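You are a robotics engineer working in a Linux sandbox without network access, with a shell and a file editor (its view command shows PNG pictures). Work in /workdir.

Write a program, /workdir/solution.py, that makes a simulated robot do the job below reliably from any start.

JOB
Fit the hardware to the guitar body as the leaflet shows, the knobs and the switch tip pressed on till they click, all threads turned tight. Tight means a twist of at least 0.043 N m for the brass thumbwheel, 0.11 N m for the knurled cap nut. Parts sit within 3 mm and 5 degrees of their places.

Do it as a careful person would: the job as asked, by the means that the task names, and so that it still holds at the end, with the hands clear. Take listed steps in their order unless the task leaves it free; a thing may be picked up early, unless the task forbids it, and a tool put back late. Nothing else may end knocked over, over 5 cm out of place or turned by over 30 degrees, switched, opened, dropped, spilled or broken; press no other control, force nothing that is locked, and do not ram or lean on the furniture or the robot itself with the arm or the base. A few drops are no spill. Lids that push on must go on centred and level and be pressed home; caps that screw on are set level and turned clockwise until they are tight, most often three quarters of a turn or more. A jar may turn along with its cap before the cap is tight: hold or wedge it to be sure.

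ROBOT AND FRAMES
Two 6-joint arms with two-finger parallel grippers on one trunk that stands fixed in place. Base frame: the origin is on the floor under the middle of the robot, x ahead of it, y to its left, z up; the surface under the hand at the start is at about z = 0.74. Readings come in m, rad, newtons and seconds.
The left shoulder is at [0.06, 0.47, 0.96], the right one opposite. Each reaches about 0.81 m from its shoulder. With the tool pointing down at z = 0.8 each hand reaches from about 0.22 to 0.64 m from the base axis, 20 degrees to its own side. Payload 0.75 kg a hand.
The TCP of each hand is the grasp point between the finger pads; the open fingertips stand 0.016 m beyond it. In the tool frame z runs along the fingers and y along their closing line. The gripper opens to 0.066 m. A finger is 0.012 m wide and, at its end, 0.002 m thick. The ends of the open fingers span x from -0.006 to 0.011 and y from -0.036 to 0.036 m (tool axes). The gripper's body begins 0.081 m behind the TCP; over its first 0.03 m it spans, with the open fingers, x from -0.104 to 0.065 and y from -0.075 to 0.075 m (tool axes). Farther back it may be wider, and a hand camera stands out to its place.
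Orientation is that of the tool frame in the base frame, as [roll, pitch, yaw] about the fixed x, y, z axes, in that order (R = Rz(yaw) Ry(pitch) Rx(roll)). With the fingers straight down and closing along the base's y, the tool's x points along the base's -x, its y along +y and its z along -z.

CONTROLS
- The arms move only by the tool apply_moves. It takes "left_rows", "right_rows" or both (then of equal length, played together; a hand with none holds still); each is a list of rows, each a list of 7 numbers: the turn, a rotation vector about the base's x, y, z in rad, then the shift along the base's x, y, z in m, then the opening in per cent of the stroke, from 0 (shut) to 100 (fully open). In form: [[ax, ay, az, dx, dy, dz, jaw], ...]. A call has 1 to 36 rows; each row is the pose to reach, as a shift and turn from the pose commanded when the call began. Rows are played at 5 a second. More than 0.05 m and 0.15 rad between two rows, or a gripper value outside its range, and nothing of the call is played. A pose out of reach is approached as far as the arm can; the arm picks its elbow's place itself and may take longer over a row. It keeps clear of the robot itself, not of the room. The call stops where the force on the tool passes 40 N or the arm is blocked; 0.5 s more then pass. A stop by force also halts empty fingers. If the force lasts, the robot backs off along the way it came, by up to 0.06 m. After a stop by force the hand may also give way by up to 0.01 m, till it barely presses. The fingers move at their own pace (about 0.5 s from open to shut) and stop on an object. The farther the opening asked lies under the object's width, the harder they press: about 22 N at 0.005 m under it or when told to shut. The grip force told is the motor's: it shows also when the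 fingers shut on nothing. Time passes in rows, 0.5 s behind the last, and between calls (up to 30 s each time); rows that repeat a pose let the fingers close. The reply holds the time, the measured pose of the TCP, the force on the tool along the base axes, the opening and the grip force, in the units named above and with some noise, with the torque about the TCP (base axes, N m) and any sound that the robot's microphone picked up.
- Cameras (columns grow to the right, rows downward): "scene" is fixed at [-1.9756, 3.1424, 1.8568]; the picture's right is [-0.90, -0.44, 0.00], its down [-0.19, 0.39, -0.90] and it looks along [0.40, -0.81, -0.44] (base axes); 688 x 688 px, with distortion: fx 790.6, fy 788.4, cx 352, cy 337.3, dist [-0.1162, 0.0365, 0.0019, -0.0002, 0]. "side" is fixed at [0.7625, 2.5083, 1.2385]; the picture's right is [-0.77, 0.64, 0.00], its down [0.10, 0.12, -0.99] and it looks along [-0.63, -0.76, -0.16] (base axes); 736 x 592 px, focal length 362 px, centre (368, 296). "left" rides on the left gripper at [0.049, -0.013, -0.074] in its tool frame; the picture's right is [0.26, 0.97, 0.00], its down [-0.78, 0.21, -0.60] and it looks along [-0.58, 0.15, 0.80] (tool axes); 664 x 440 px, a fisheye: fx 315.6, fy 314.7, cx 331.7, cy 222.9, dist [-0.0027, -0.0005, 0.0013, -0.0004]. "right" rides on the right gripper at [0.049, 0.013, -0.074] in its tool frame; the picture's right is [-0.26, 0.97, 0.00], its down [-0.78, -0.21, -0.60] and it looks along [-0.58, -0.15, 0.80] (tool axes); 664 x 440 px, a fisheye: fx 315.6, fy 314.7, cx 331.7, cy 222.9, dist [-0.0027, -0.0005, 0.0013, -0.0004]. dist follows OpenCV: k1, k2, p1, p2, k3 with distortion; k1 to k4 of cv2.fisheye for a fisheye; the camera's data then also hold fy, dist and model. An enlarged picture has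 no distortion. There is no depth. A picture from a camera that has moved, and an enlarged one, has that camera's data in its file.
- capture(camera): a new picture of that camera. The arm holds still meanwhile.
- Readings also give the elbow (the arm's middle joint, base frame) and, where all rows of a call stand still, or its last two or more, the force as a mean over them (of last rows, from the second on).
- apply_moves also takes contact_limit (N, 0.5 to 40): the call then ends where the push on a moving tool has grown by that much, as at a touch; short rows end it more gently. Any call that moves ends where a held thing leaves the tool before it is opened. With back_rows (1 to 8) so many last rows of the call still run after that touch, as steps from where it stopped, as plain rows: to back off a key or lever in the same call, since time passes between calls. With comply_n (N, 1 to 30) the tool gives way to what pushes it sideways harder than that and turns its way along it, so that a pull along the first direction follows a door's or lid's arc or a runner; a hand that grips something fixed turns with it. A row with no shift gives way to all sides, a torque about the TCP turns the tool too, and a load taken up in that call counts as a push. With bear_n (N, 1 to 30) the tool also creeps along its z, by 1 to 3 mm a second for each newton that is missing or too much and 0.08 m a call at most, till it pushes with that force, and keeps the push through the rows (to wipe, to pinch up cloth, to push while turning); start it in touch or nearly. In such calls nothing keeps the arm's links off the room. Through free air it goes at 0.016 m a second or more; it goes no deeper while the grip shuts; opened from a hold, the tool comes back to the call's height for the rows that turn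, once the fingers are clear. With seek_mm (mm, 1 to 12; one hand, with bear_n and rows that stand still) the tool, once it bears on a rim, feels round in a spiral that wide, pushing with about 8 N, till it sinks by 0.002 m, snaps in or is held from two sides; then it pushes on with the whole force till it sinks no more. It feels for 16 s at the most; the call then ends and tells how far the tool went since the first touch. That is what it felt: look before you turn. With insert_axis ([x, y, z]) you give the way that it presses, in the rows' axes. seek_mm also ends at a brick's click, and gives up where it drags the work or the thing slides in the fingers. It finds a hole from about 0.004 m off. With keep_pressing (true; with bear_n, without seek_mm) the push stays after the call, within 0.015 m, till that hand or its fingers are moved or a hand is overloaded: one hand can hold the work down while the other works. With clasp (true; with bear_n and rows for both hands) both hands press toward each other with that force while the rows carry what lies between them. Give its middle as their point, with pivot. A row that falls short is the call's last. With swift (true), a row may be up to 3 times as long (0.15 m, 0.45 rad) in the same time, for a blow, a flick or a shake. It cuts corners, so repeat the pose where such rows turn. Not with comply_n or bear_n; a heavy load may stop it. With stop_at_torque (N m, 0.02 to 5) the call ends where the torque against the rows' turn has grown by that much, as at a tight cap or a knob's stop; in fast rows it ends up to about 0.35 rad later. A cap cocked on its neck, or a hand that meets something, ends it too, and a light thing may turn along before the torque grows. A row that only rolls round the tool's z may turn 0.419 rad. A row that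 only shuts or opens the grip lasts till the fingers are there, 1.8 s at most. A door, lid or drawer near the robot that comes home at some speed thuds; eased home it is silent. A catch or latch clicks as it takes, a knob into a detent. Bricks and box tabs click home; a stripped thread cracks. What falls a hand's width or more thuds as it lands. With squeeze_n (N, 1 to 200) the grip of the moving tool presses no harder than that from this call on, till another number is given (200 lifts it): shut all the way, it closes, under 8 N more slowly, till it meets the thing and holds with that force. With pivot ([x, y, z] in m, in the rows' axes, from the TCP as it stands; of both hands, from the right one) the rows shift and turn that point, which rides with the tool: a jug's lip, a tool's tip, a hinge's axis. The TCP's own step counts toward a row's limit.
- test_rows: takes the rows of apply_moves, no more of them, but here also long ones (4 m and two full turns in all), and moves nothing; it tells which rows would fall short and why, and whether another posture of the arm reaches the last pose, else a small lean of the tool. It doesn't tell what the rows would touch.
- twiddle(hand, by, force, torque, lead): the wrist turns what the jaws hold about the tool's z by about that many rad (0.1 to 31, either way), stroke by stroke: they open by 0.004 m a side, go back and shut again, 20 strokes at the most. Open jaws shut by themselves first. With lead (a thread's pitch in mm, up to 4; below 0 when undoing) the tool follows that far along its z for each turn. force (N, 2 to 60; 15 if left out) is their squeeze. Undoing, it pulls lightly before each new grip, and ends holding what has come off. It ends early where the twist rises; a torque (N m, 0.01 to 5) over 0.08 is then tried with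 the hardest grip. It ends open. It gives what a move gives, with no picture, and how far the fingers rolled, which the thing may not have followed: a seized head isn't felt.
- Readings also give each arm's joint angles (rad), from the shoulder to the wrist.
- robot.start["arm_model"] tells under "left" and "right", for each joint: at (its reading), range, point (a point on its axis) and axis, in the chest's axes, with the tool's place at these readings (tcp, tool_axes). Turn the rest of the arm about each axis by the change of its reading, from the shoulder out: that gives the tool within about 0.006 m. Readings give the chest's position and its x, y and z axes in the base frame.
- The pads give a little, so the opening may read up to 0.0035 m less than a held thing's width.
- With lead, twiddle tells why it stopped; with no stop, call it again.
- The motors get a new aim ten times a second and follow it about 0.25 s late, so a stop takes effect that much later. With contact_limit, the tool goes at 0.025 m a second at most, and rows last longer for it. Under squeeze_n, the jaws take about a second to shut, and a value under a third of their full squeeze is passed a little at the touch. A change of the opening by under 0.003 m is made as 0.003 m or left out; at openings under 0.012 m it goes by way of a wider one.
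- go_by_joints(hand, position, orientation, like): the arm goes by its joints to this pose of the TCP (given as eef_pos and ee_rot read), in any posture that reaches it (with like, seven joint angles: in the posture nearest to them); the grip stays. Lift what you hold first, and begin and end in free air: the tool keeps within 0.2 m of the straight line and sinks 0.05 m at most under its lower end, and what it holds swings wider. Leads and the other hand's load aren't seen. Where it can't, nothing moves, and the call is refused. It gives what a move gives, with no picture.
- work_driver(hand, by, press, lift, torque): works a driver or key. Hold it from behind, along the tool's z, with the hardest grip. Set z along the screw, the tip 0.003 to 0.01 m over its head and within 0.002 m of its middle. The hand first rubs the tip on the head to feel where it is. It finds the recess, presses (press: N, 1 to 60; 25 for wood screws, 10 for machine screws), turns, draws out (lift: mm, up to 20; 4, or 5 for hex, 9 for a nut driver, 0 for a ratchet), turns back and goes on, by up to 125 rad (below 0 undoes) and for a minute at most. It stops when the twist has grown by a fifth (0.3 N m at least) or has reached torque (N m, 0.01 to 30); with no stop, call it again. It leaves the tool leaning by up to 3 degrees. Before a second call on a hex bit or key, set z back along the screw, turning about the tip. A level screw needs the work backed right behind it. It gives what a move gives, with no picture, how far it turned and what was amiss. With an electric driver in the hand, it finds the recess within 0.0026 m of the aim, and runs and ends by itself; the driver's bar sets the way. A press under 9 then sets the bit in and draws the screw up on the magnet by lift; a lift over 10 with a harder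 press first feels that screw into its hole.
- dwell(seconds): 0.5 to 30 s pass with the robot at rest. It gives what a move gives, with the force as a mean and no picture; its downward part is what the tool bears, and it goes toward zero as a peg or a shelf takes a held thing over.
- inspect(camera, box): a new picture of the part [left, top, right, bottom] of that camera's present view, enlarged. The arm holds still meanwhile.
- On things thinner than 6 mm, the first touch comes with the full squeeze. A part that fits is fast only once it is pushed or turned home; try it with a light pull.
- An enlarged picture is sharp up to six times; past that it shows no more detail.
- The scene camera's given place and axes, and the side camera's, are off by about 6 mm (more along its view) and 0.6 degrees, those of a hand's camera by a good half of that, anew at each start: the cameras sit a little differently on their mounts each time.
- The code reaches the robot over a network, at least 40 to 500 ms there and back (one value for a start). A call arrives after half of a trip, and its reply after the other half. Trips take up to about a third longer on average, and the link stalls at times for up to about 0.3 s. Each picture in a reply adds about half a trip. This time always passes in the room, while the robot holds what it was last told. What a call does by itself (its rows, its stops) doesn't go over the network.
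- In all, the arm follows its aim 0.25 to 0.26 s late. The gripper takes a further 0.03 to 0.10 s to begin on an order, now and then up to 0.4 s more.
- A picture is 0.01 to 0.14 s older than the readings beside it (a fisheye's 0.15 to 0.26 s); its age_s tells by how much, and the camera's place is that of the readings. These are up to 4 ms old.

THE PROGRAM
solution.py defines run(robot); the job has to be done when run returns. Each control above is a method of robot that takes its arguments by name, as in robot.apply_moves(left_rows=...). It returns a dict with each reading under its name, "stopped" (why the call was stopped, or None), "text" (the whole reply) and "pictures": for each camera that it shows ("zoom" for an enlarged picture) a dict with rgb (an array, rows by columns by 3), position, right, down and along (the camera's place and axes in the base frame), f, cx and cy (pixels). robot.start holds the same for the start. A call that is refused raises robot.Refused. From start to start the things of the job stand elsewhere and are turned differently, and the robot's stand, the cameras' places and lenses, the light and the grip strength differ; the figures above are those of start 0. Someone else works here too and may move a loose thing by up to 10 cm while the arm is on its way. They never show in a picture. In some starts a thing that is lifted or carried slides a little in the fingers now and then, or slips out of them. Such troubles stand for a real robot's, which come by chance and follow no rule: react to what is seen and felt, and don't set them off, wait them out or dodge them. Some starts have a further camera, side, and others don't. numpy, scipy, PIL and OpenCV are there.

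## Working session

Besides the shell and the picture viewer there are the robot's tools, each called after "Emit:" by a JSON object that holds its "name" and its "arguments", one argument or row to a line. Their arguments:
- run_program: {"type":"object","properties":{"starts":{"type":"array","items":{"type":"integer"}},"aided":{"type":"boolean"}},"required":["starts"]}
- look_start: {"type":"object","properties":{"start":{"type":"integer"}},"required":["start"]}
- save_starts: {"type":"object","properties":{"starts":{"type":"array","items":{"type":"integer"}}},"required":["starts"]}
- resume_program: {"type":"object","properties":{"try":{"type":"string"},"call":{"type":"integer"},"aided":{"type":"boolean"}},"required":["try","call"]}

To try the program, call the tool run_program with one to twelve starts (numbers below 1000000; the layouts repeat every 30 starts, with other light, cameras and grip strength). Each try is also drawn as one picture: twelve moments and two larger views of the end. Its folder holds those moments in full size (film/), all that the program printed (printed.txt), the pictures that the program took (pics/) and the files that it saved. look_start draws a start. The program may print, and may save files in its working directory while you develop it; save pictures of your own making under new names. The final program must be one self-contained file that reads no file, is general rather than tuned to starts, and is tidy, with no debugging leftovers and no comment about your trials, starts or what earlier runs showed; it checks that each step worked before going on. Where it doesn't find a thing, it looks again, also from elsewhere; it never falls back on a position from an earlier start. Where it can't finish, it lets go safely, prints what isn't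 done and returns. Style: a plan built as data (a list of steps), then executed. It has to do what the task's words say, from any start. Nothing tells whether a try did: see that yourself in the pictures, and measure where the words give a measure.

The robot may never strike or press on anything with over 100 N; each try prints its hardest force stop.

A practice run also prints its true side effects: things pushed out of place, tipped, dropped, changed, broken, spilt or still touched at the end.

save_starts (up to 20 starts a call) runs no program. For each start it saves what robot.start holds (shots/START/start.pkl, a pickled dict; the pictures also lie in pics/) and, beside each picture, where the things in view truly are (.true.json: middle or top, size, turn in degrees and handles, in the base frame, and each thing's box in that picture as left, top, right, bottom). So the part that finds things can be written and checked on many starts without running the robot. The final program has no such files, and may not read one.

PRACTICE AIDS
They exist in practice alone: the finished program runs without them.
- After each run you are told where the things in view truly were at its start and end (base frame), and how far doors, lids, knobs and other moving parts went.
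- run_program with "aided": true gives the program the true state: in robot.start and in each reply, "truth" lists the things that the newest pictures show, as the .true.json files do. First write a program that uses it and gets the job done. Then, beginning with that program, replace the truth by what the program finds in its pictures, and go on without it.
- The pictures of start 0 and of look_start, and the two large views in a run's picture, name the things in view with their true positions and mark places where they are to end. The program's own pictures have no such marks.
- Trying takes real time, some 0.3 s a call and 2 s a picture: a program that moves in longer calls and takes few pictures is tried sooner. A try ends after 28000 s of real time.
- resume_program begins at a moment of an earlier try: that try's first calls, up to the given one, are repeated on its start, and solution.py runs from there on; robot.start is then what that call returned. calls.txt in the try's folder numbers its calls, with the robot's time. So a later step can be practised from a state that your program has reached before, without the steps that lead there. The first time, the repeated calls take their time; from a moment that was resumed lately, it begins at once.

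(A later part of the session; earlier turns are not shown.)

View /tmp/m.png

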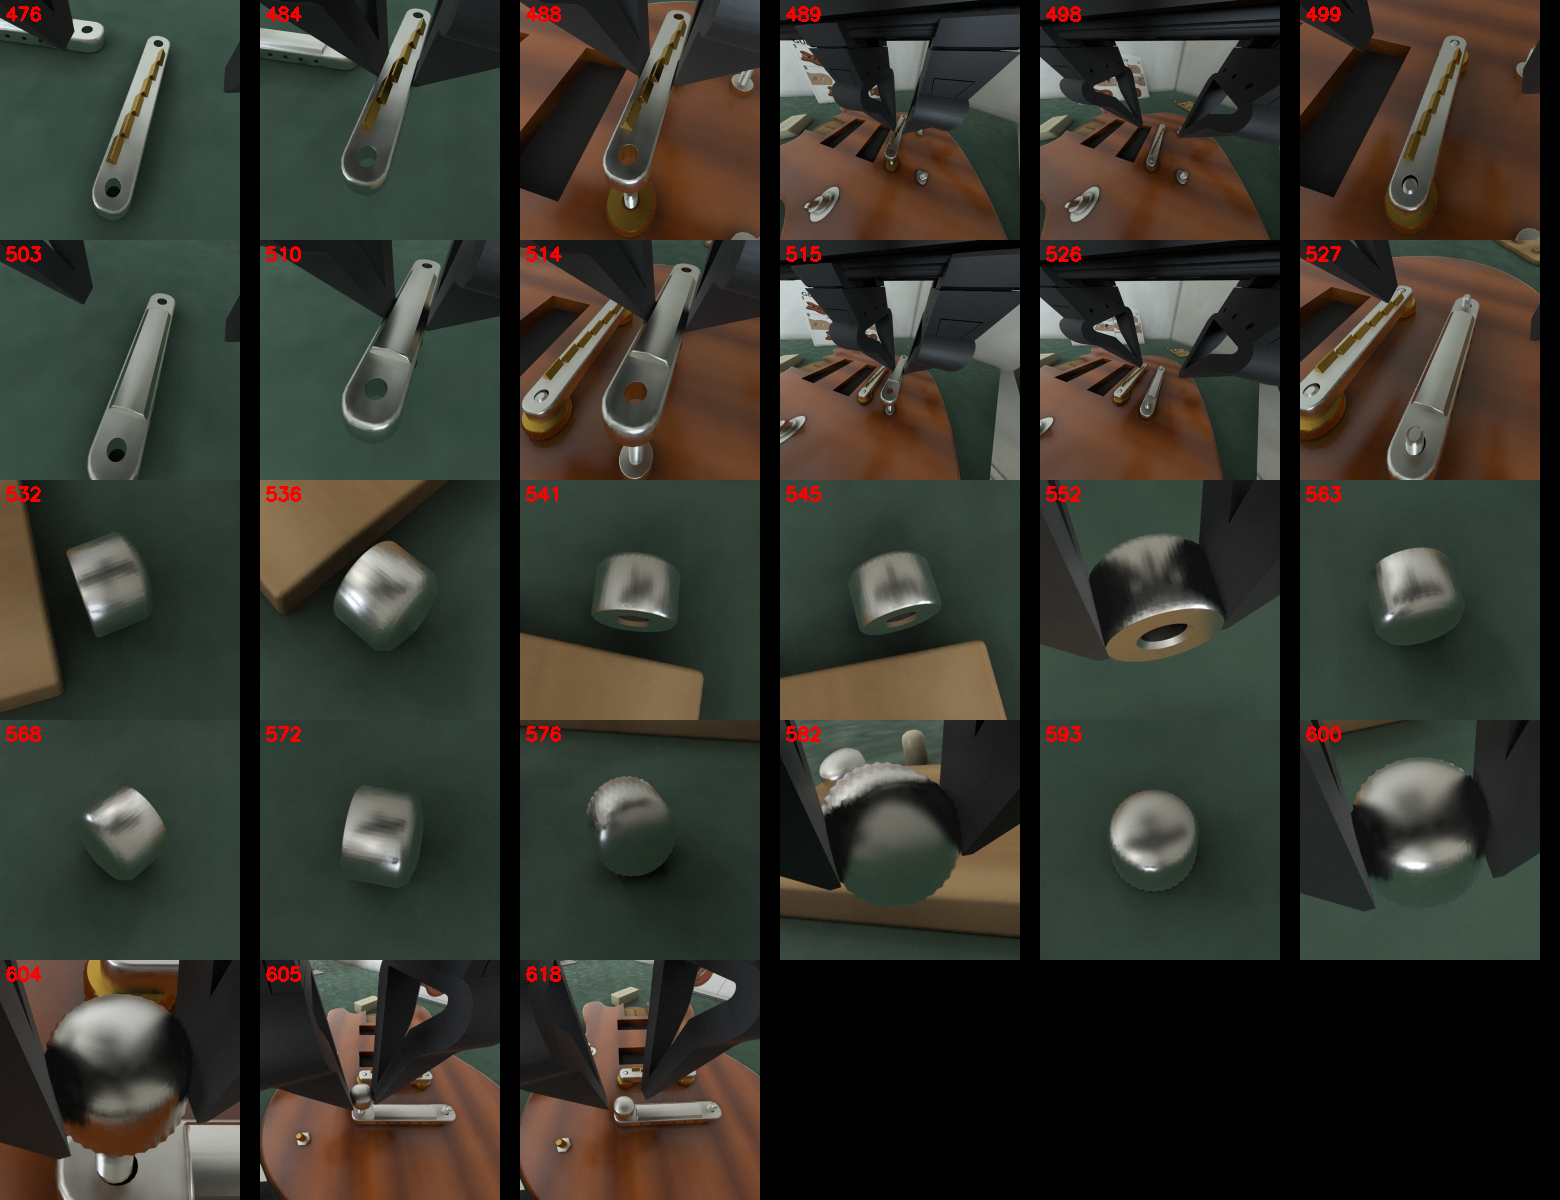

